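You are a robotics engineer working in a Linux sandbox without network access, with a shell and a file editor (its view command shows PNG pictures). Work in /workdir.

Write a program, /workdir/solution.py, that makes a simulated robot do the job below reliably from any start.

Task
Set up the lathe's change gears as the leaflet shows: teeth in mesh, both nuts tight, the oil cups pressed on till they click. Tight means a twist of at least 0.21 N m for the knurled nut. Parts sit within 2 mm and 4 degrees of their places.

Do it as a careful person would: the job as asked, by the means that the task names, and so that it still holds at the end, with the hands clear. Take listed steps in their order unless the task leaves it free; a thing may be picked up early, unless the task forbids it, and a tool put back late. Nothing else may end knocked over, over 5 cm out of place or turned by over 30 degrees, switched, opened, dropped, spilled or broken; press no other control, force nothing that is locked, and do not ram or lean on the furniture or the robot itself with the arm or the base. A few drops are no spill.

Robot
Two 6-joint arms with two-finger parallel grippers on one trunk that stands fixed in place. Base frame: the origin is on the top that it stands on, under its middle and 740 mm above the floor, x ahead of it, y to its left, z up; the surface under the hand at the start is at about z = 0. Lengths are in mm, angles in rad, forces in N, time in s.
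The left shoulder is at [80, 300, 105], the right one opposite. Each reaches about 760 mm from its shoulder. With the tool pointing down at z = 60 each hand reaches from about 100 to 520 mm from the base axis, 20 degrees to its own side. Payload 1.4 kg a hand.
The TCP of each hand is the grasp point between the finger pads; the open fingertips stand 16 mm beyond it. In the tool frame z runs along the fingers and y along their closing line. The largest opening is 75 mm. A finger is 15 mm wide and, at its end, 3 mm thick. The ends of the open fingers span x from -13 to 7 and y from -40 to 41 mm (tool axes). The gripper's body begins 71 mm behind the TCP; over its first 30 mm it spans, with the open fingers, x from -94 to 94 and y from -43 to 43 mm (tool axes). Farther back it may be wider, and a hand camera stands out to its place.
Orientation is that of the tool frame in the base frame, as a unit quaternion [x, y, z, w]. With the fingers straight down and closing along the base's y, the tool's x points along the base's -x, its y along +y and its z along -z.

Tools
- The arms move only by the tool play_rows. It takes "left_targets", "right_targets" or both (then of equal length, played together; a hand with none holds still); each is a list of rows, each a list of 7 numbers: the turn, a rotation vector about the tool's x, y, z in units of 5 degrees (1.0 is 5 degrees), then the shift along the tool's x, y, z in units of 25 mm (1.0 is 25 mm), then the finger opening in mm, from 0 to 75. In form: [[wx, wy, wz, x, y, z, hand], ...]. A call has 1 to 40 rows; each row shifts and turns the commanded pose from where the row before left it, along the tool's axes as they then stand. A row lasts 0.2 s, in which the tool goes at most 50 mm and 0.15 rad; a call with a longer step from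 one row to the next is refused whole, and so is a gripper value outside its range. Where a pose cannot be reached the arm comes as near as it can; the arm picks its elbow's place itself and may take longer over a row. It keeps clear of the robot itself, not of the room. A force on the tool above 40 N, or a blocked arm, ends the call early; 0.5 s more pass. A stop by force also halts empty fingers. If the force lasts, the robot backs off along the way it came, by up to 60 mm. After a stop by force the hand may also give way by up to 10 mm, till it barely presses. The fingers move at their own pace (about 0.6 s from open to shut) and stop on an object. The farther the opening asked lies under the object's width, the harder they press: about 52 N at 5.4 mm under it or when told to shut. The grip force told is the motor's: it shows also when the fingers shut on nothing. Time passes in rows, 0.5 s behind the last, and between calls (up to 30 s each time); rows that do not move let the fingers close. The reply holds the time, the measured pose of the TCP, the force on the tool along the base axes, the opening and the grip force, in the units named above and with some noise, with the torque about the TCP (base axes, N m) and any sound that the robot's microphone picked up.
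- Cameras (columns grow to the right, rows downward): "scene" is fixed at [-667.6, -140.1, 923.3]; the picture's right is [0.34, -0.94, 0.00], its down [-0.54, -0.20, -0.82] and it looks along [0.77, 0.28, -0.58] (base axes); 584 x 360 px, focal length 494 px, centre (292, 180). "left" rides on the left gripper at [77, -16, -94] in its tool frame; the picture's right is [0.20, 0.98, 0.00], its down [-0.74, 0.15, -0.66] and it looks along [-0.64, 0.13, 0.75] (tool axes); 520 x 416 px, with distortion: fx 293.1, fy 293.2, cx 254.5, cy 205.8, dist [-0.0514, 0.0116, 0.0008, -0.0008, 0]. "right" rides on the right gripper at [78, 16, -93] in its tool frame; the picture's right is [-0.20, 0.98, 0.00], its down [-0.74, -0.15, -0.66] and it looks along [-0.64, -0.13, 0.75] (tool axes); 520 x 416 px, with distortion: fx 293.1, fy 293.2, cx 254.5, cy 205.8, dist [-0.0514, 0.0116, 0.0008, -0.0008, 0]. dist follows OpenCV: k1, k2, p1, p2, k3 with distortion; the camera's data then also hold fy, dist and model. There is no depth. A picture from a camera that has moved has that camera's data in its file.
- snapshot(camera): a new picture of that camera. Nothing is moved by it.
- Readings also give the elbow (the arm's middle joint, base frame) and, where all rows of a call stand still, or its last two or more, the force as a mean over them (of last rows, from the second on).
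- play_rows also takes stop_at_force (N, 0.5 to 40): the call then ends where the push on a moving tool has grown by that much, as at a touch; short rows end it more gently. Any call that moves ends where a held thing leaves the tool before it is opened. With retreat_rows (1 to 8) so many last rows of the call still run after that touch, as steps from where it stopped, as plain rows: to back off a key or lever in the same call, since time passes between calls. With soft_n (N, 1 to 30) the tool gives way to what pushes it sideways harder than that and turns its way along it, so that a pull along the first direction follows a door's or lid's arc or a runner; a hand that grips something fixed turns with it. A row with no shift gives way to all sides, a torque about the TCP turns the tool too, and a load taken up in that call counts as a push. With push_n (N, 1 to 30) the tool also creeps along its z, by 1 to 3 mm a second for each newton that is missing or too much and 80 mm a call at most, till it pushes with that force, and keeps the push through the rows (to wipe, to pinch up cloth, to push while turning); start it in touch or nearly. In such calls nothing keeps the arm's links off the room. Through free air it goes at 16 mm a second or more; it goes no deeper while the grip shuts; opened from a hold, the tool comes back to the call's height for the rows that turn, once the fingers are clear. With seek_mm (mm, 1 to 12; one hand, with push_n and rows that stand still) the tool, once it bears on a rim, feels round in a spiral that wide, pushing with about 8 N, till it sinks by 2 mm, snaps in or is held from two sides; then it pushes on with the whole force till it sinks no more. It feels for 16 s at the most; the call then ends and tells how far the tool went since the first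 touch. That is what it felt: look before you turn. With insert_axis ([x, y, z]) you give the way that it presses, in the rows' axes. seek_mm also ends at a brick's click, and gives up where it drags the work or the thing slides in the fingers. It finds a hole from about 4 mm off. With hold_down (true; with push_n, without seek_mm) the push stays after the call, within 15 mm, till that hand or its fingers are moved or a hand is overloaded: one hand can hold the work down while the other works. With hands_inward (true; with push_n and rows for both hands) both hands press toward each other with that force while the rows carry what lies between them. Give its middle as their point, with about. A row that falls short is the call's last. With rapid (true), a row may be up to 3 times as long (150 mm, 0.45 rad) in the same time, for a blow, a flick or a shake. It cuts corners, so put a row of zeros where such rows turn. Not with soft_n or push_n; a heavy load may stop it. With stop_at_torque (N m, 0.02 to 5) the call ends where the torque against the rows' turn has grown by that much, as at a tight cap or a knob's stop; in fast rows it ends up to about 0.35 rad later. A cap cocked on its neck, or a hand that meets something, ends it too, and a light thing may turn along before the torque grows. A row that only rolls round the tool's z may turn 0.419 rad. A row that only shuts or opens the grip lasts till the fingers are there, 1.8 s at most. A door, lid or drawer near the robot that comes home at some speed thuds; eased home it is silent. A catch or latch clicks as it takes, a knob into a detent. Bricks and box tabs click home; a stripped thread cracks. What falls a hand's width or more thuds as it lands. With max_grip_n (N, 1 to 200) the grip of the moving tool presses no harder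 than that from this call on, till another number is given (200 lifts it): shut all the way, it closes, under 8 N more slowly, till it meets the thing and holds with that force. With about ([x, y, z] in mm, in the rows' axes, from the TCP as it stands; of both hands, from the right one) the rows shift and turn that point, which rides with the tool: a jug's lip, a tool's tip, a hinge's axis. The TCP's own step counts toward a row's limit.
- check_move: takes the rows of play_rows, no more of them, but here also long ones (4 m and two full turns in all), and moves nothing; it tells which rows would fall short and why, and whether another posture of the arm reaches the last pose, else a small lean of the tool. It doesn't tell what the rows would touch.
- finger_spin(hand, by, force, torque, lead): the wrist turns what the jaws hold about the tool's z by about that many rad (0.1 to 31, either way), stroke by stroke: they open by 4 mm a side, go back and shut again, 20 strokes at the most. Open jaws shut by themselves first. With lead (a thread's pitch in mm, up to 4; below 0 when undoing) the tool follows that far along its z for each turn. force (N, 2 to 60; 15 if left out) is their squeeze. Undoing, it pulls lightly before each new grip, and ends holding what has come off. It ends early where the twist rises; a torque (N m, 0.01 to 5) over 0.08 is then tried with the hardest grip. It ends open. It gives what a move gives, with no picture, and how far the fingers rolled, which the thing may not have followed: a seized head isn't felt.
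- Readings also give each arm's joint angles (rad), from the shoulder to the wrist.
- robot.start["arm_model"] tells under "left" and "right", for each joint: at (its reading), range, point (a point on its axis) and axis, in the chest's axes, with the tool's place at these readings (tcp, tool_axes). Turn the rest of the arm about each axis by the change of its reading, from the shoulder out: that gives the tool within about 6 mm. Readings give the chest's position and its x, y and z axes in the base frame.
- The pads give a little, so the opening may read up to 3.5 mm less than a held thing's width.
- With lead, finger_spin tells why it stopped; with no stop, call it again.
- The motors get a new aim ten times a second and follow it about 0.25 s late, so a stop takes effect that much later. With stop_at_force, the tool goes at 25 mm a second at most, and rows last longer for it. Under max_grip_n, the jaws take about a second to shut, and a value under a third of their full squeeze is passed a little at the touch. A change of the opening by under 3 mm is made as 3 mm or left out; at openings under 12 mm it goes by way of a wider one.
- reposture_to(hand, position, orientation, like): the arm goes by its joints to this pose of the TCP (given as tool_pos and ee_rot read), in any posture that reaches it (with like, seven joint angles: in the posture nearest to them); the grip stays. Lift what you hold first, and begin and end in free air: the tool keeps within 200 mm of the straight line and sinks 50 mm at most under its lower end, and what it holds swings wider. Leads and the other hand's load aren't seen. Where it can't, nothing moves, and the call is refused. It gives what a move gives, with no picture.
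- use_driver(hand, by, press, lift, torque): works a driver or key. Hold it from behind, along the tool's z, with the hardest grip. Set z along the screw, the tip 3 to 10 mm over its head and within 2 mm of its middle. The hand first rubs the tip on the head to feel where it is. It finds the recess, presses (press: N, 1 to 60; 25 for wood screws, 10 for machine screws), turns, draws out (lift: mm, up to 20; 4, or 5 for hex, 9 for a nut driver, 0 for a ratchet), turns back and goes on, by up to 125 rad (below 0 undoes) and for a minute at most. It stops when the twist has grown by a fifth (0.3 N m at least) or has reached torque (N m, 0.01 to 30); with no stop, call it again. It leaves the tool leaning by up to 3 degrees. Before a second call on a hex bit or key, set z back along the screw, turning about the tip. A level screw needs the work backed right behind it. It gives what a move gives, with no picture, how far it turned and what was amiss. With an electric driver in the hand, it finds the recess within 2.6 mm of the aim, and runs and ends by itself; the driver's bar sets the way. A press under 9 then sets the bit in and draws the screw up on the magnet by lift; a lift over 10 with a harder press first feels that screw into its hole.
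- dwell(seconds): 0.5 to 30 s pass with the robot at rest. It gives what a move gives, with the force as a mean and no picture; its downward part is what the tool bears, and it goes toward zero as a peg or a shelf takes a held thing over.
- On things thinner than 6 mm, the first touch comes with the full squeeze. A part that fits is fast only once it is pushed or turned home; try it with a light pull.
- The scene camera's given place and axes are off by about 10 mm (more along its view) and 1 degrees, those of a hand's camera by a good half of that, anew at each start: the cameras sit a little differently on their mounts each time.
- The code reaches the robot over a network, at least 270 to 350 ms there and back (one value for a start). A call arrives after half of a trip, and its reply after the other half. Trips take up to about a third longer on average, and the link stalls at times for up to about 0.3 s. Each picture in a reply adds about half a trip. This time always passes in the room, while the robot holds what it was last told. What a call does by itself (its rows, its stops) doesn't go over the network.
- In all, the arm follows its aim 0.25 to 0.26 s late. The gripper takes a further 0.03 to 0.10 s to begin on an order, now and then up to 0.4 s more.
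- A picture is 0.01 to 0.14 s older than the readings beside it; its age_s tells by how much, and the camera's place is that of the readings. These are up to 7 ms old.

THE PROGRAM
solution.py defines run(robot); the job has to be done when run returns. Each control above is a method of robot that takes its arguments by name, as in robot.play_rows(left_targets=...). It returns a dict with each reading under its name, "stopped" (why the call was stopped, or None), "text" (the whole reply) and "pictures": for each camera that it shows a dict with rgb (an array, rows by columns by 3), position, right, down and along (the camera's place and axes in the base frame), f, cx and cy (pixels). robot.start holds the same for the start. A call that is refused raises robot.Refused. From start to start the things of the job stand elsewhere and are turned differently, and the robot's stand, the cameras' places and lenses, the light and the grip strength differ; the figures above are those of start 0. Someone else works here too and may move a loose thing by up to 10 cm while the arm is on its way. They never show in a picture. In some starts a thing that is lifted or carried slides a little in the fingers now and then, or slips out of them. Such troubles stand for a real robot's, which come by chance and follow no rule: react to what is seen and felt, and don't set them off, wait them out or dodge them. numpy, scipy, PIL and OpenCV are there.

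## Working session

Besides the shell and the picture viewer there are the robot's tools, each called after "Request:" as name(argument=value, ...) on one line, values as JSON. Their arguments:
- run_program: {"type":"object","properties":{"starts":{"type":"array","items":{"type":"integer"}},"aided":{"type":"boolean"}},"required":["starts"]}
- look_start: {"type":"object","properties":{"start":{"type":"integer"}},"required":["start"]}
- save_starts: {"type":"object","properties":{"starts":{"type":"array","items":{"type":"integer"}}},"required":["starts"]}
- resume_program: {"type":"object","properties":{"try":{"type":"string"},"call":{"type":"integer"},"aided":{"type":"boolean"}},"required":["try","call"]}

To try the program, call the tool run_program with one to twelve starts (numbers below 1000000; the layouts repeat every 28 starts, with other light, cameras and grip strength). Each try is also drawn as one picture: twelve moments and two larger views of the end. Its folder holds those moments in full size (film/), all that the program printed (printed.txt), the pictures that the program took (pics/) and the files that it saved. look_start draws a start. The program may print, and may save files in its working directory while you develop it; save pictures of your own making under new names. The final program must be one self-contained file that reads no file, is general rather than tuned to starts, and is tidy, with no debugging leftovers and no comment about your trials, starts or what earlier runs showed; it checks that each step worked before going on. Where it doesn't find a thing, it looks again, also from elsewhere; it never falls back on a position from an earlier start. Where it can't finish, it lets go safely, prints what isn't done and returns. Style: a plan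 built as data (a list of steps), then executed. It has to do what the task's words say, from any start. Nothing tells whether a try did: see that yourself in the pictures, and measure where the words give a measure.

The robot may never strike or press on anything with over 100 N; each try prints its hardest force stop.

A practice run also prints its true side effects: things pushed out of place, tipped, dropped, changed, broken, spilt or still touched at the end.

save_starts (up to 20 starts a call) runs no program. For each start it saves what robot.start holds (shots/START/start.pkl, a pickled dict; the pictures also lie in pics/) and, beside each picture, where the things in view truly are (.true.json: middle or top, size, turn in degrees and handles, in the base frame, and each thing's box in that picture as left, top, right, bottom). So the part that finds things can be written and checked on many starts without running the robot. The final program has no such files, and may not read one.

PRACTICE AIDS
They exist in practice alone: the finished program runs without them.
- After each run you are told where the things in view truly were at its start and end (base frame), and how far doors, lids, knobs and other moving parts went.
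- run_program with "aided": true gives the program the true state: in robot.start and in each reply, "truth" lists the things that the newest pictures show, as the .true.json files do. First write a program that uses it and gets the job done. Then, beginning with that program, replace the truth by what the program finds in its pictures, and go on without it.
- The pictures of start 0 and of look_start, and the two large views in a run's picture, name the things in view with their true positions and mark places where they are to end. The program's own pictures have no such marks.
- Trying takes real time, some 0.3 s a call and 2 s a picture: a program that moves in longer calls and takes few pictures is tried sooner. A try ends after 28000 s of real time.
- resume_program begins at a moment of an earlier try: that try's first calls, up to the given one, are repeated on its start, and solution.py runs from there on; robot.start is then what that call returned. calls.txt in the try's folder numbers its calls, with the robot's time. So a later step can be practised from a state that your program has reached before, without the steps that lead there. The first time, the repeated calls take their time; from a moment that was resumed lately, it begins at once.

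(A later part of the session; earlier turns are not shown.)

```bash
cd /workdir && wc -l src/*
```

```text
   161 src/01_math.py
   192 src/02_kit.py
   346 src/03_picture.py
    68 src/04_room.py
    46 src/05_belief.py
   244 src/06_arm.py
   340 src/07_bench.py
   118 src/08_route.py
   151 src/09_survey.py
   310 src/10_fetch.py
   338 src/11_fitting.py
    43 src/12_plan.py
  2357 total
```

```bash
cd /workdir && cat src/01_math.py src/02_kit.py
```

```text
import contextlib
import functools
import itertools
import re
from dataclasses import dataclass

import cv2
import numpy as np
from scipy.spatial.transform import Rotation

UP = np.array([0.0, 0.0, 1.0])


# ---------------------------------------------------------------- poses

def turn(vector):
    """The rotation matrix of a rotation vector."""
    return cv2.Rodrigues(np.asarray(vector, float))[0]


def turn_of(matrix):
    """The rotation vector of a rotation matrix."""
    return Rotation.from_matrix(matrix).as_rotvec()


def pose(position=(0, 0, 0), rotation=None):
    """A 4 x 4 pose."""
    result = np.eye(4)
    result[:3, 3] = position
    if rotation is not None:
        result[:3, :3] = rotation
    return result


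def upright(x, y, z=0.0, yaw=0.0):
    return pose((x, y, z), turn(UP * yaw))


def inverse(frame):
    return pose(-frame[:3, :3].T @ frame[:3, 3], frame[:3, :3].T)


def apply(frame, points):
    return np.asarray(points, float) @ frame[:3, :3].T + frame[:3, 3]


def twisted(frame, twist):
    """The pose after a turn and a shift (six numbers) in its own axes."""
    return frame @ pose(twist[3:], turn(twist[:3]))


def twist_between(first, second):
    step = inverse(first) @ second
    return np.r_[turn_of(step[:3, :3]), step[:3, 3]]


def shifted(frame, shift):
    return pose(shift) @ frame


def skew(vector):
    return np.cross(np.eye(3), vector)


def adjoint(frame):
    """Takes a twist in the frame's own axes to the axes that the frame is given in."""
    rotation = frame[:3, :3]
    return np.block([[rotation, np.zeros((3, 3))], [skew(frame[:3, 3]) @ rotation, rotation]])


def unit(vectors):
    return vectors / np.maximum(np.linalg.norm(vectors, axis=-1, keepdims=True), 1e-9)


def wrap(angle, period=2 * np.pi):
    return (angle + period / 2) % period - period / 2


def direction(heading):
    return np.array([np.cos(heading), np.sin(heading), 0.0])


def yaw_of(frame):
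    return np.arctan2(frame[1, 0], frame[0, 0])


def lean_of(frame):
    """The angle between the frame's z and the vertical, in degrees."""
    return np.degrees(np.arccos(np.clip(frame[2, 2], -1, 1)))


def hand_axes(heading, tilt):
    """Tool axes with a level closing line, the fingers leaning by tilt toward heading (rad)."""
    return turn(UP * heading) @ turn([0, -tilt, 0]) @ np.diag([-1.0, 1.0, -1.0])


def heading_of(tool):
    return np.arctan2(-tool[0, 1], tool[1, 1])


# ---------------------------------------------------------------- kinematics

class Chain:
    """The six moving joints of one arm, from the robot's own arm model."""

    MOVING = [0, 1, 3, 4, 5, 6]
    SQUARE = np.array([0, 0, np.pi / 2, np.pi / 2, np.pi / 2, 0])

    def __init__(self, model, chest):
        self.home = np.array(model["at"])[self.MOVING]
        self.limits = np.array(model["range"])[self.MOVING]
        self.points = np.array(model["point"])[self.MOVING] + chest
        self.axes = unit(np.array(model["axis"])[self.MOVING])
        self.tool = pose(np.array(model["tcp"]) + chest,
                         Rotation.from_matrix(np.array(model["tool_axes"]).T).as_matrix())
        tool, points, axes = self.links(self.SQUARE)
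        self.base = points[0]
        self.signs = np.sign([axes[0, 2], axes[4, 0], axes[5, 2]])
        wrist = np.array([points[5, 0], self.base[1], points[4, 2]])
        self.wrist_in_tool = apply(inverse(tool), wrist)
        self.square_axes = tool[:3, :3]
        self.shoulder, self.upper, self.fore, self.neck = (
            complex(v[0], v[2]) for v in
            (points[1] - self.base, points[2] - points[1], points[3] - points[2], wrist - points[3]))

    def links(self, q):
        """The tool's pose, and a point and the direction of each joint's axis."""
        frame, points, axes = np.eye(4), [], []
        for point, axis, angle in zip(self.points, self.axes, q - self.home):
            points.append(apply(frame, point))
            axes.append(frame[:3, :3] @ axis)
            rotation = turn(axis * angle)
            frame = frame @ pose(point - rotation @ point, rotation)
        return frame @ self.tool, np.array(points), np.array(axes)

    def forward(self, q):
        return self.links(q)[0]

    def joints(self, tool):
        """The joint angles of a tool pose, limits aside; None if the arm is too short."""
        wrist = apply(tool, self.wrist_in_tool) - self.base
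        swing = np.arctan2(wrist[1], wrist[0])
        r = turn(-UP * swing) @ tool[:3, :3] @ self.square_axes.T
        pitch = np.arctan2(r[0, 2], r[2, 2])
        side, roll = -np.arcsin(np.clip(r[1, 2], -1, 1)), np.arctan2(r[1, 0], r[1, 1])
        reach = complex(np.hypot(*wrist[:2]), wrist[2]) - self.neck * np.exp(-1j * pitch) - self.shoulder
        a, b = abs(self.upper), abs(self.fore)
        bend = (abs(reach) ** 2 - a * a - b * b) / (2 * a * b)
        if abs(bend) > 1:
            return None
        elbow = np.arccos(bend) + np.angle(self.fore / self.upper)
        lift = np.angle((self.upper + self.fore * np.exp(-1j * elbow)) / reach)
        return self.SQUARE + [self.signs[0] * swing, lift, elbow, pitch - lift - elbow,
                              self.signs[1] * side, self.signs[2] * roll]

    def margin(self, q):
        """How far the joints are from their limits and the elbow from straight (rad)."""
        if q is None:
            return -1.0
        straight = self.SQUARE[2] + np.angle(self.fore / self.upper)
        return min((q - self.limits[:, 0]).min(), (self.limits[:, 1] - q).min(), (q[2] - straight) / 3)


# ---------------------------------------------------------------- the things

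@dataclass(frozen=True)
class Kind:
    """The shape of one sort of thing, standing on z = 0 (mm)."""
    name: str
    colour: str
    rounds: tuple = ()      # upright cylinders: x, radius, bottom, top, bore radius
    slab: tuple = ()        # bottom, top, then for each end: x, half width, corner radius
    teeth: int = 0          # cut into the first of the rounds
    grip: tuple = ()        # width between the pads, lowest height for the fingertips
    mass: float = 0.02      # kg

    @property
    def height(self):
        return max([top for _, _, _, top, _ in self.rounds] + list(self.slab[1:2]))

    @property
    def radius(self):
        return float(np.hypot(*self.slab[3][:2])) if self.slab else self.rounds[0][1]

    @property
    def girth(self):
        """The radius of the largest circle inside its outline."""
        return self.slab[3][1] if self.slab else self.radius

    @property
    def middle(self):
        return UP * (self.slab[1] if self.slab else self.height / 2)


MODULE = 2.5
STUDS = {"A": -70.6, "B": -7.6, "C": 55.4}      # along the plate
TIPS = {"A": 105.7, "B": 91.5, "C": 105.7}


def gear(name, colour, teeth, mass):
    rounds = (0, (teeth + 2) * MODULE / 2 - 0.2, 1, 12.5, 0), (0, 14.9, 12.5, 23.7, 9)
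    return Kind(name, colour, rounds, teeth=teeth, grip=(30, 14.5), mass=mass)


def stud(name, neck):
    x, top = STUDS[name], TIPS[name]
    return (x, 15.5, 16.5, 18.7, 0), (x, 5.9, 18.7, 71, 0), (x, 4.9, 71, neck, 0), (x, 3.45, neck, top, 0)


PLATE = Kind("gear plate", "teal", stud("A", 89.6) + stud("B", 81.4) + stud("C", 89.6),
             slab=(1.7, 16.5, (-112.6, 50.5, 20.3), (112.2, 56.8, 30.5)))
BUSHING = Kind("bushing", "bronze", ((0, 13.8, 1, 3.4, 6.1), (0, 8.8, 3.4, 50.8, 6.1)), grip=(17.6, 26), mass=0.06)
STEEL = gear("steel gear", "steel", 18, 0.18)
IRON = gear("iron gear", "black", 32, 0.5)
BRASS = gear("brass gear", "brass", 16, 0.16)
FIBER = gear("fiber gear", "fiber", 34, 0.11)
SPACER = Kind("spacer", "blue", ((0, 13.8, 1, 23.7, 9),), grip=(27.5, 14))
BAR = Kind("tie bar", "red", tuple((x, 5, 8, 8, 5) for x in (-63, 0, 63)),
           slab=(0.8, 8, (-80, 12, 0.1), (80, 12, 0.1)), grip=(24, 1), mass=0.2)
WASHER = Kind("washer", "steel", ((0, 12.9, 1, 3.9, 5.2),), grip=(25.6, -2))
NUT = Kind("knurled nut", "grey", ((0, 15.7, 1, 14.1, 5.1),), grip=(31.2, 3), mass=0.06)
CUP = Kind("oil cup", "brass", ((0, 6.8, 1, 17.7, 0),), grip=(14, 7))
ROLLING = BUSHING, SPACER, CUP      # these may come to lie on their side
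LEAFLET = Kind("leaflet", "white", slab=(-40, 0, (-213, 150, 0.1), (213, 150, 0.1)))
LEAFLET_LEAN = pose((0, 75, 130), turn([np.radians(60), 0, 0]))     # the sheet, from the middle of its foot
MAST = Kind("the robot's mast", "", ((0, 53, 0, 46, 0), (0, 46, 46, 65, 0), (0, 38, 65, 100, 0), (0, 27, 100, 800, 0)))
RACK_TOP = 15.0
RACK = Kind("rack", "", slab=(0, 6, (-160, 23, 0.1), (160, 23, 0.1)))
RIB = Kind("rib of the rack", "", slab=(0, RACK_TOP, (-6, 23, 0.1), (6, 23, 0.1)))


def ring(x, radius, z, angles):
    """Points of a level circle, with its direction at each."""
    cos, sin = np.cos(angles), np.sin(angles)
    return np.c_[x + radius * cos, radius * sin, z + 0 * cos], np.c_[-sin, cos, 0 * cos]


def stroke(start, end, count):
    """Points of a straight edge, with its direction at each."""
    start, end = np.asarray(start, float), np.asarray(end, float)
    along = (np.arange(count)[:, None] + 0.5) / count
    return start + (end - start) * along, np.tile(unit(end - start), (count, 1))


def slab_corners(slab, z):
    corners, (back, front) = [], slab[2:]
    for quarter, ((x, width, radius), side) in enumerate(((front, 1), (back, 1), (back, -1), (front, -1))):
        angles = (quarter + np.linspace(0.05, 0.95, 7 if radius > 1 else 1)) * np.pi / 2
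        corners.append(ring(x - np.sign(x) * radius, radius, z, angles)[0] + [0, side * (width - radius), 0])
    return np.vstack(corners)


def tooth_edges(kind):
    """The flanks and tips of the teeth round the upper face; a tooth points along x."""
    _, tip, _, face, _ = kind.rounds[0]
    middles = np.arange(kind.teeth) * 2 * np.pi / kind.teeth
    edges = [ring(0, tip, face, middles)]
    for side in (1, -1):
        points, across = ring(0, tip - MODULE, face, middles + side * 0.47 * np.pi / kind.teeth)
        edges.append((points, unit(points * [1, 1, 0]) * 0.94 - side * across * 0.34))
    return edges


def outline(kind, eye, teeth):
    """Points and directions of the edges that may show from an eye given in the thing's own frame."""
    edges = tooth_edges(kind) if teeth and kind.teeth else []
    for x, radius, bottom, top, bore in kind.rounds[bool(kind.teeth):]:
        facing = np.arctan2(eye[1], eye[0] - x)
        angles = facing + np.linspace(0, 2 * np.pi, 24 if radius > 6 or bore else 10, endpoint=False)
        end = top if eye[2] > (top + bottom) / 2 else bottom
        edges.append(ring(x, radius, end, angles))
        if 0 < bore < radius:
            edges.append(ring(x, bore, end, angles))
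        if top - bottom > 3:
            edges.append(ring(x, radius, top + bottom - end, angles))
        if top - bottom > 5:
            half = np.arccos(min(0.99, radius / np.hypot(eye[0] - x, eye[1])))
            for foot in ring(x, radius, 0, facing + np.array([half, -half]))[0]:
                edges.append(stroke(foot + UP * bottom, foot + UP * top, int(min(3 + (top - bottom) / 4, 10))))
    for z in kind.slab[:2]:
        corners = slab_corners(kind.slab, z)
        for start, end in zip(corners, np.roll(corners, -1, axis=0)):
            length = np.linalg.norm(end - start)
            if length > 1:
                edges.append(stroke(start, end, int(np.clip(length / 5, 1, 26))))
    return np.vstack([e[0] for e in edges]), np.vstack([e[1] for e in edges])


@functools.cache
def solids(kind):
    """Clouds of points whose hulls make up the thing."""
    angles = np.linspace(0, 2 * np.pi, 16, endpoint=False)
    clouds = [np.vstack([slab_corners(kind.slab, z) for z in kind.slab[:2]])] if kind.slab else []
    for number, (x, radius, bottom, top, _) in enumerate(() if kind.slab else kind.rounds):
        radius -= 1.5 * bool(kind.teeth and not number)
        clouds.append(np.vstack([ring(x, radius, z, angles)[0] for z in (bottom, top)]))
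    return clouds


def stands(frame):
    return frame[2, 2] > 0.7


def lies(frame):
    return abs(frame[2, 2]) <= 0.7


def pointing(frame):
    """The direction in which the top of a lying part points."""
    return np.arctan2(frame[1, 2], frame[0, 2])


def underside(kind, frame):
    """The height of a part's lowest point."""
    return apply(frame, np.vstack(solids(kind)))[:, 2].min() - max(frame[2, 2], 0)


def laid(kind, middle, heading, level=0.0):
    """A round part lying on a level, with its middle over a point and its top toward a heading."""
    droop = (kind.rounds[0][1] - kind.rounds[-1][1]) / kind.height
    frame = pose(middle, turn(UP * heading) @ turn([0, np.pi / 2 + droop, 0])) @ pose(-kind.middle)
    return shifted(frame, UP * (level - underside(kind, frame)))


def end_for_end(kind, frame):
    return frame @ pose(2 * kind.middle, turn([np.pi, 0, 0]))


def crossing(starts, ways, low, high):
    """The stretch of each ray (0 at its start, 1 at its end) that lies between two levels."""
    ways = np.where(np.abs(ways) < 1e-6, 1e-6, ways)
    first, second = (low - starts) / ways, (high - starts) / ways
    return np.maximum(np.minimum(first, second), 0), np.minimum(np.maximum(first, second), 1)


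def hides(kind, frame, points, eye, slack):
    """Which points the thing hides from the eye, when grown by slack."""
    starts, eye = apply(inverse(frame), points), apply(inverse(frame), eye)
    ways, hidden = eye - starts, np.zeros(len(points), bool)
    for number, (x, radius, bottom, top, _) in enumerate(kind.rounds):
        radius -= 2.25 * MODULE * bool(kind.teeth and not number and slack < 0)
        enter, leave = crossing(starts[:, 2], ways[:, 2], bottom - min(slack, 0), top + slack)
        flat, level = starts[:, :2] - [x, 0], ways[:, :2]
        nearest = np.clip(-(flat * level).sum(1) / ((level ** 2).sum(1) + 1e-9), enter, leave)
        hidden |= (leave > enter) & (top > bottom) & (
            np.linalg.norm(flat + nearest[:, None] * level, axis=1) < radius + slack)
    if kind.slab:
        enter, leave = crossing(starts[:, 2], ways[:, 2], kind.slab[0] - min(slack, 0), kind.slab[1] + slack)
        corners = slab_corners(kind.slab, 0)
        outward = unit(np.cross(np.roll(corners, -1, axis=0) - corners, UP))
        enters, leaves = crossing(starts @ outward.T, ways @ outward.T, -1e4, (corners * outward).sum(1) + slack)
        hidden |= np.minimum(leave, leaves.min(1)) > np.maximum(enter, enters.max(1))
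    return hidden
```

```bash
cd /workdir && cat src/03_picture.py
```

```text
# ---------------------------------------------------------------- pictures

# Ranges of log(red / green), log(blue / green) and log brightness, each less that of the wooden top.
COLOURS = {
    "teal": ((-2, -0.27), (0.08, 0.4), (-1.6, 0.5)),
    "blue": ((-2, -0.19), (0.29, 2), (-2.2, 0.5)),
    "red": ((0.24, 3), (0.09, 0.6), (-2, 0.5)),
    "fiber": ((0.11, 0.42), (-0.2, 0.13), (-2.2, 0.3)),
    "bronze": ((0.13, 0.8), (-3, -0.25), (-2.2, 1)),
    "brass": ((-0.08, 0.26), (-3, -0.25), (-2, 1)),
    "gleam": ((-0.08, 0.8), (-3, -0.17), (0.0, 2)),
    "steel": ((-0.24, -0.04), (0.11, 0.38), (-0.95, 1.5)),
    "black": ((-0.24, -0.02), (0.1, 0.44), (-4, -0.6)),
    "grey": ((-0.24, -0.02), (0.1, 0.44), (-4, -0.05)),
    "wood": ((-0.09, 0.1), (-0.16, 0.1), (-1.0, 0.5)),
    "white": ((-0.25, -0.04), (0.12, 0.5), (0.05, 2)),
}
WOOD = np.array([0.12, -0.25, 4.9])


def tints(rgb):
    logs = np.log(cv2.GaussianBlur(rgb.astype(np.float32), (0, 0), 1.0) + 6)
    return np.dstack([logs[..., 0] - logs[..., 1], logs[..., 2] - logs[..., 1], logs.mean(2)])


def disc(width):
    return cv2.getStructuringElement(cv2.MORPH_ELLIPSE, (width, width))


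def camera_of(data):
    """The pose that a picture reports for its camera."""
    axes = np.array([data["right"], data["down"], data["along"]]).T
    return pose(data["position"], Rotation.from_matrix(axes).as_matrix())


class Picture:
    """One picture, with the place of its camera and a mask of what is not hidden by the hand."""

    def __init__(self, data, camera):
        self.rgb, self.camera = np.asarray(data["rgb"]), camera
        self.focal = np.array([data["f"], data.get("fy", data["f"])])
        self.centre = np.array([data["cx"], data["cy"]])
        self.dist = np.array(data.get("dist", np.zeros(5)), float)
        self.clear = np.ones(self.rgb.shape[:2], bool)
        self.tints, self.wood, self.stains = tints(self.rgb), np.zeros(3), {}
        root = np.sqrt(self.rgb.astype(np.float32) + 4) * 22
        self.sharp, self.soft = (cv2.GaussianBlur(root, (0, 0), blur) for blur in (0.6, 1.2))

    @property
    def eye(self):
        return self.camera[:3, 3]

    def depth(self, points):
        return (points - self.eye) @ self.camera[:3, 2]

    def project(self, points):
        local = (np.atleast_2d(points) - self.eye) @ self.camera[:3, :3]
        x, y = np.clip(local[:, :2] / np.maximum(local[:, 2:], 1), -2.5, 2.5).T
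        k1, k2, p1, p2 = self.dist[:4]
        square = x * x + y * y
        scale = 1 + k1 * square + k2 * square ** 2
        return np.c_[x * scale + 2 * p1 * x * y + p2 * (square + 2 * x * x),
                     y * scale + 2 * p2 * x * y + p1 * (square + 2 * y * y)] * self.focal + self.centre

    def on_level(self, pixels, z):
        """Where the rays of these pixels meet a level plane; far off if they do not."""
        flat = (np.atleast_2d(pixels) - self.centre) / self.focal
        flat = cv2.undistortPoints(flat[None].astype(np.float64), np.eye(3), self.dist).reshape(-1, 2)
        rays = np.c_[flat, np.ones(len(flat))] @ self.camera[:3, :3].T
        return self.eye + rays * ((z - self.eye[2]) / np.minimum(rays[:, 2], -1e-3))[:, None]

    def frames(self, points):
        pixels = self.project(points)
        inside = (pixels > 4) & (pixels < np.array(self.clear.shape[::-1]) - 5)
        return inside.all(1) & (self.depth(np.atleast_2d(points)) > 30)

    def shows(self, points):
        inside = self.frames(points)
        column, row = np.round(self.project(points)[inside]).astype(int).T
        inside[inside] = self.clear[row, column]
        return inside

    def cover(self, clouds, grow):
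        """Masks the hulls of clouds of points."""
        mask = np.zeros(self.clear.shape, np.uint8)
        for cloud in clouds:
            if (self.depth(cloud) > 10).all():
                cv2.fillConvexPoly(mask, cv2.convexHull(np.round(self.project(cloud)).astype(np.int32)), 1)
        self.clear &= cv2.dilate(mask, np.ones((2 * grow + 1,) * 2, np.uint8)) == 0

    def cover_balls(self, balls):
        mask, depths = np.zeros(self.clear.shape, np.uint8), self.depth(balls[:, :3])
        for pixel, depth, radius in zip(self.project(balls[:, :3]), depths, balls[:, 3]):
            if depth > 1.5 * radius:
                cv2.circle(mask, np.round(pixel).astype(int).tolist(), int(self.focal[0] * radius / depth), 1, -1)
        self.clear &= mask == 0

    def wood_tint(self):
        """The middle tint of what looks like the wooden top; None if little does."""
        tint = self.tints[::4, ::4][self.clear[::4, ::4]]
        wooden = (tint[:, 0] > 0.02) & (tint[:, 0] < 0.3) & (tint[:, 1] < -0.1) & (tint[:, 1] > -0.5)
        return np.median(tint[wooden], axis=0) if wooden.mean() > 0.15 else None

    def stain(self, colour):
        """How well each pixel agrees with a colour, from 0 to 1."""
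        if colour not in self.stains:
            agreement = np.ones(self.clear.shape, np.float32)
            for values, (low, high), soft in zip(np.moveaxis(self.tints - self.wood, 2, 0),
                                                 COLOURS[colour], (0.08, 0.1, 0.3)):
                agreement *= np.clip(np.minimum(values - low, high - values) / soft + 0.5, 0, 1)
            if colour in ("bronze", "brass"):       # with the streaks of glare on them
                agreement = cv2.morphologyEx(np.maximum(agreement, self.stain("gleam")), cv2.MORPH_CLOSE, disc(11))
            self.stains[colour] = agreement
        return self.stains[colour]

    def sample(self, colour, points):
        """How well the picture agrees with a colour at points; 0 where it does not show them."""
        shown, values = self.shows(points), np.zeros(len(points), np.float32)
        column, row = np.round(self.project(points[shown])).astype(int).T
        values[shown] = self.stain(colour)[row, column]
        return values

    def brightness(self, points):
        column, row = np.round(self.project(points)).astype(int).T
        return self.tints[row, column, 2]

    def edges(self, pixels, normals, reach, brighter=False):
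        """The offset along each normal of the most likely edge, and whether there is one."""
        span = np.ceil(reach.max()) + 1
        steps = np.arange(-span, span + 0.1, 0.5)
        places = (pixels[:, None] + steps[None, :, None] * normals[:, None]).astype(np.float32)
        values = cv2.remap(self.sharp if span < 8 else self.soft, places[..., 0], places[..., 1],
                           cv2.INTER_LINEAR, borderMode=cv2.BORDER_REPLICATE)
        change = values[:, 2:] - values[:, :-2]
        slope = np.maximum(change.sum(2), 0) / np.sqrt(3) if brighter else np.linalg.norm(change, axis=2)
        peak = (slope[:, 1:-1] >= slope[:, 2:]) & (slope[:, 1:-1] > slope[:, :-2])
        merit = np.sqrt(slope[:, 1:-1]) * peak * np.exp(-(steps[2:-2] / reach[:, None]) ** 2)
        best, each = merit.argmax(1) + 1, np.arange(len(pixels))
        before, at, after = (slope[each, best + k] for k in (-1, 0, 1))
        offset = steps[best + 1] + np.clip(0.25 * (before - after) / np.minimum(before - 2 * at + after, -1e-6), -0.5, 0.5)
        return offset, (at > 6) & peak.any(1) & (np.abs(offset) < reach + 0.5)


def match(picture, kind, frame, reach):
    """Slides a thing's silhouette over the pixels of its colour: the best score, and the frame there."""
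    clouds = [apply(frame, cloud) for cloud in solids(kind)]
    if min(picture.depth(cloud).min() for cloud in clouds) < 20:
        return 0.0, frame
    hulls = [picture.project(cloud) for cloud in clouds]
    low, high = np.vstack(hulls).min(0), np.vstack(hulls).max(0)
    scale = min(1.0, 48 / (high - low).max())
    rim = int(np.clip(0.14 * (high - low).min() * scale, 2, 5))
    corner = np.floor(low - (rim + 1) / scale)
    size = np.ceil((high - corner) * scale).astype(int) + rim + 2
    inside = np.zeros(size[::-1], np.uint8)
    for hull in hulls:
        cv2.fillConvexPoly(inside, cv2.convexHull(np.round((hull - corner) * scale * 8).astype(np.int32)), 1, shift=3)
    around = cv2.dilate(inside, disc(2 * rim + 1)) - inside
    room = int(reach * scale * picture.focal[0] / picture.depth(frame[:3, 3])) + 2
    window = np.c_[np.eye(2) * scale, room - corner * scale]
    clear = cv2.warpAffine(picture.clear.astype(np.float32), window, tuple(size + 2 * room))
    stain = cv2.warpAffine(picture.stain(kind.colour), window, tuple(size + 2 * room)) * clear
    inner, outer = (cv2.matchTemplate(stain, part, cv2.TM_CCORR)
                    / np.maximum(cv2.matchTemplate(clear, part, cv2.TM_CCORR), share * part.sum())
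                    for part, share in ((inside.astype(np.float32), 0.7), (around.astype(np.float32), 0.3)))
    _, score, _, best = cv2.minMaxLoc(inner - outer)
    middle = apply(frame, kind.middle)
    pixel = picture.project(middle) + (np.array(best) - room) / scale
    return score, shifted(frame, picture.on_level(pixel, middle[2])[0] - middle)


def blots(picture, kind, reach):
    """The places on the table, within reach of the camera, that have a blot of this kind's colour and size."""
    steps = np.arange(-reach, reach + 1, 3.0)
    places = grid(steps, steps, kind.height / 2) + picture.eye * [1, 1, 0]
    plan = picture.sample(kind.colour, places).reshape(len(steps), -1)
    contrast = cv2.GaussianBlur(plan, (0, 0), kind.radius / 7) - cv2.GaussianBlur(plan, (0, 0), kind.radius / 2)
    peaks = (contrast > 0.18) & (contrast == cv2.dilate(contrast, np.ones((int(kind.radius / 3) * 2 + 3,) * 2)))
    return [upright(x, y) for x, y, _ in places[peaks.ravel()][np.argsort(-contrast[peaks])[:12]]]


def vote(pictures, colour, inside, outside, around, reaches):
    """Places a large thing so that its inside points have its colour and its outside points have not.

    It is sought within reaches (x, y, yaw) of a frame. Returns the best frame and its score.
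    """
    points = np.vstack([inside, outside])
    gain = np.r_[np.full(len(inside), 1 / len(inside)), np.full(len(outside), -1 / len(outside))]
    chance = np.r_[np.full(len(inside), 0.3), np.zeros(len(outside))]
    random = np.random.default_rng(0)
    guesses = random.uniform(-1, 1, (4000, 3)) * reaches
    for step in (30, 20, 12, 8, 4, 2, 1):
        flat = (points[:, 0] + 1j * points[:, 1]) * np.exp(1j * guesses[:, 2:]) + guesses[:, :1] + 1j * guesses[:, 1:2]
        places = apply(around, np.c_[flat.real.ravel(), flat.imag.ravel(), np.tile(points[:, 2], len(guesses))])
        scores = np.zeros(len(guesses))
        for picture in pictures:
            values, shown = (each.reshape(flat.shape) for each in (picture.sample(colour, places), picture.shows(places)))
            scores += ((values - chance) * shown) @ gain
        best = guesses[np.argsort(-scores)[:30]]
        guesses = np.vstack([best] + [best + random.normal(size=best.shape) * [step, step, step / 150] for _ in range(16)])
        guesses = np.clip(guesses, np.negative(reaches), reaches)
    return around @ upright(*best[0, :2], 0, best[0, 2]), scores.max()


def grid(xs, ys, z):
    return np.stack(np.meshgrid(xs, ys, [z], indexing="ij"), axis=-1).reshape(-1, 3).astype(float)


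def vote_plate(pictures, around, reach):
    along = np.linspace(-95, 95, 7)
    outside = np.vstack([grid(along, (-72, 72), 8), grid((-130, 130), (-35, 0, 35), 8)])
    return vote(pictures, PLATE.colour, grid(along, (-40, -20, 20, 40), 16.5), outside, around, (reach, reach, 1.7))


def vote_bar(pictures, around, reach):
    along = np.linspace(-72, 72, 8)
    outside = np.vstack([grid(along, (-24, 24), 19), grid((-92, 92), (-6, 0, 6), 19)])
    return vote(pictures, BAR.colour, grid(along, (-7, 7), 22), outside, around, (reach, reach, 1.7))


def vote_leaflet(pictures, around):
    along = np.linspace(-200, 200, 9)
    inside = apply(LEAFLET_LEAN, grid(along, (-140, -90, -30), 0))
    outside = np.vstack([apply(LEAFLET_LEAN, grid((-228, 228), np.linspace(-145, -80, 5), 0)), grid(along, (-15, -40), 0)])
    return vote(pictures, LEAFLET.colour, inside, outside, around, (200, 100, 0.5))


def nudged(frame, twist):
    """The frame after a turn about its origin and a shift, both in the base's axes."""
    return pose(frame[:3, 3] + twist[3:], turn(twist[:3]) @ frame[:3, :3])


def nudge_between(first, second):
    return np.r_[turn_of(second[:3, :3] @ first[:3, :3].T), second[:3, 3] - first[:3, 3]]


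@dataclass
class Fit:
    """Where a picture shows a thing, how surely, and what share of its edges were found."""
    frame: np.ndarray
    information: np.ndarray
    pull: np.ndarray
    quality: float
    count: int


def fit_edges(picture, edges_of, frame, spread, reaches, brighter=False):
    """Moves a frame, within its spread, until its edges lie on those of the picture."""
    start, stiffness = frame, np.linalg.inv(spread)
    for reach in reaches:
        points, directions = edges_of(frame)
        if len(points) < 6:
            return Fit(start, np.zeros((6, 6)), np.zeros(6), 0.0, 0)
        pixels = picture.project(points)
        along = unit(picture.project(points + 0.1 * directions) - pixels)
        normals = np.c_[along[:, 1], -along[:, 0]]
        slopes = np.column_stack([((picture.project(points + 0.1 * axis) - pixels) * normals).sum(1) * 10
                                  for axis in np.eye(3)])
        slopes = np.c_[np.cross(points - frame[:3, 3], slopes), slopes]
        offsets, found = picture.edges(pixels, normals, np.full(len(points), float(reach)), brighter)
        step, drift = np.zeros(6), nudge_between(start, frame)
        for width in (reach / 2, reach / 3, reach / 4):
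            weights = found / (1 + ((offsets - slopes @ step) / width) ** 2) / (0.7 + reach / 5) ** 2
            information = slopes.T @ (weights[:, None] * slopes)
            step = np.linalg.solve(information + stiffness, slopes.T @ (weights * offsets) - stiffness @ drift)
        frame = nudged(frame, step)
    left = offsets - slopes @ step
    return Fit(frame, information, slopes.T @ (weights * left), np.mean(found & (np.abs(left) < 0.7)), len(points))


def fit_thing(picture, kind, frame, spread, reaches, others=(), teeth=False, shows=None):
    """Fits a thing's outline, less what it, the hand and the others (kind, frame) hide."""
    def edges_of(frame):
        points, directions = outline(kind, apply(inverse(frame), picture.eye), teeth)
        points, directions = apply(frame, points), directions @ frame[:3, :3].T
        shown = (shows or picture.shows)(points) & ~hides(kind, frame, points, picture.eye, -0.1)
        for other, place in others:
            shown[shown] = ~hides(other, place, points[shown], picture.eye, 1.0)
        return points[shown], directions[shown]
    return fit_edges(picture, edges_of, frame, spread, reaches)


def fit_best(picture, kind, starts, spread, reaches, others=(), shows=None):
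    """The best fit of a thing from several starting frames; a gear's teeth are fitted last."""
    def best(starts, spread, reaches, teeth):
        fits = [fit_thing(picture, kind, start, spread, reaches, others, teeth, shows) for start in starts]
        return max(fits, key=lambda fit: fit.quality * fit.count / (fit.count + 10))
    fit = best(starts, spread, reaches, False)
    if not kind.teeth:
        return fit
    spin = np.r_[fit.frame[:3, 2], 0, 0, 0] * 0.1
    phases = [fit.frame @ upright(0, 0, 0, phase * 2 * np.pi / kind.teeth) for phase in np.arange(-3, 3) / 6]
    return best(phases, spread + np.outer(spin, spin), (5, 4, 3, 2, 2), True)


def fit_leaning(picture, kind, frames, others):
    """The best fit of a round part that may lean any way, from near some upright frames."""
    leans = [pose(kind.middle, turn(direction(way) * 0.25)) @ pose(-kind.middle) for way in np.arange(6) * np.pi / 3]
    starts = [frame @ lean for frame, lean in itertools.product(frames, leans)]
    return fit_best(picture, kind, starts, spread_of(0.12, 0.01, 2.5, 3), (10, 6, 4, 3, 2, 2), others)


def spread_of(lean, yaw, level, height):
    return np.diag(np.array([lean, lean, yaw, level, level, height]) ** 2)


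# ---------------------------------------------------------------- the hand in its own camera

FINGER = np.array([(8.2, 2.3, 15.8), (9.1, 6.7, -12.9), (10, 20.7, -48.8), (10, 24, -75), (-46, 0, -75),
                   (-46.3, 1.4, -35.6), (-5.9, -0.3, 14.1), (6.5, 0, 16.2)])
FINGER_EDGES = ((0, 1, 10), (1, 2, 12), (7, 0, 2), (5, 6, 16), (6, 7, 4))


def finger_corners(gap, side):
    return (FINGER + [0, gap / 2, 0]) * [1, side, 1]


def find_mount(picture, gap):
    """The camera's pose in the frame of the fingers, from a picture whose camera is given in that frame."""
    def edges_of(frame):
        edges = []
        for side, (first, last, count) in itertools.product((1, -1), FINGER_EDGES):
            start, end = finger_corners(gap, side)[[first, last][::side]]
            edges.append(stroke(0.88 * start + 0.12 * end, 0.12 * start + 0.88 * end, count))
        return apply(frame, np.vstack([e[0] for e in edges])), np.vstack([e[1] for e in edges]) @ frame[:3, :3].T
    lever = np.block([[np.eye(3), np.zeros((3, 3))], [skew(picture.eye), np.eye(3)]])
    spread = lever @ spread_of(0.02, 0.02, 12, 12) @ lever.T
    starts = [np.zeros(3)] + [picture.camera[:3, axis] * 8 * way for axis in (0, 1) for way in (1, -1)]
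    best = max((fit_edges(picture, edges_of, pose(start), spread, (30, 20, 12, 8, 5, 3, 2, 2), brighter=True)
                for start in starts), key=lambda fit: fit.quality)
    return inverse(best.frame) @ picture.camera, best.quality


def mask_hand(picture, tool, gap):
    corners = [apply(tool, finger_corners(gap, side)) for side in (1, -1)]
    picture.cover([finger[part] for finger in corners for part in ([0, 1, 5, 6, 7], [1, 2, 3, 4, 5])], grow=3)
    picture.clear[picture.clear.shape[0] * 5 // 6:] = False


def before_fingers(points, eye, gap):
    """Which points (tool frame) lie in front of the fingers or in sight between them."""
    share = np.maximum((11 - points[:, 0]) / (eye[0] - points[:, 0]), 0)
    passing = points[:, 1] + share * (eye[1] - points[:, 1])
    return (points[:, 0] > 11) | (np.maximum(np.abs(points[:, 1]), np.abs(passing)) < gap / 2 - 0.5)
```

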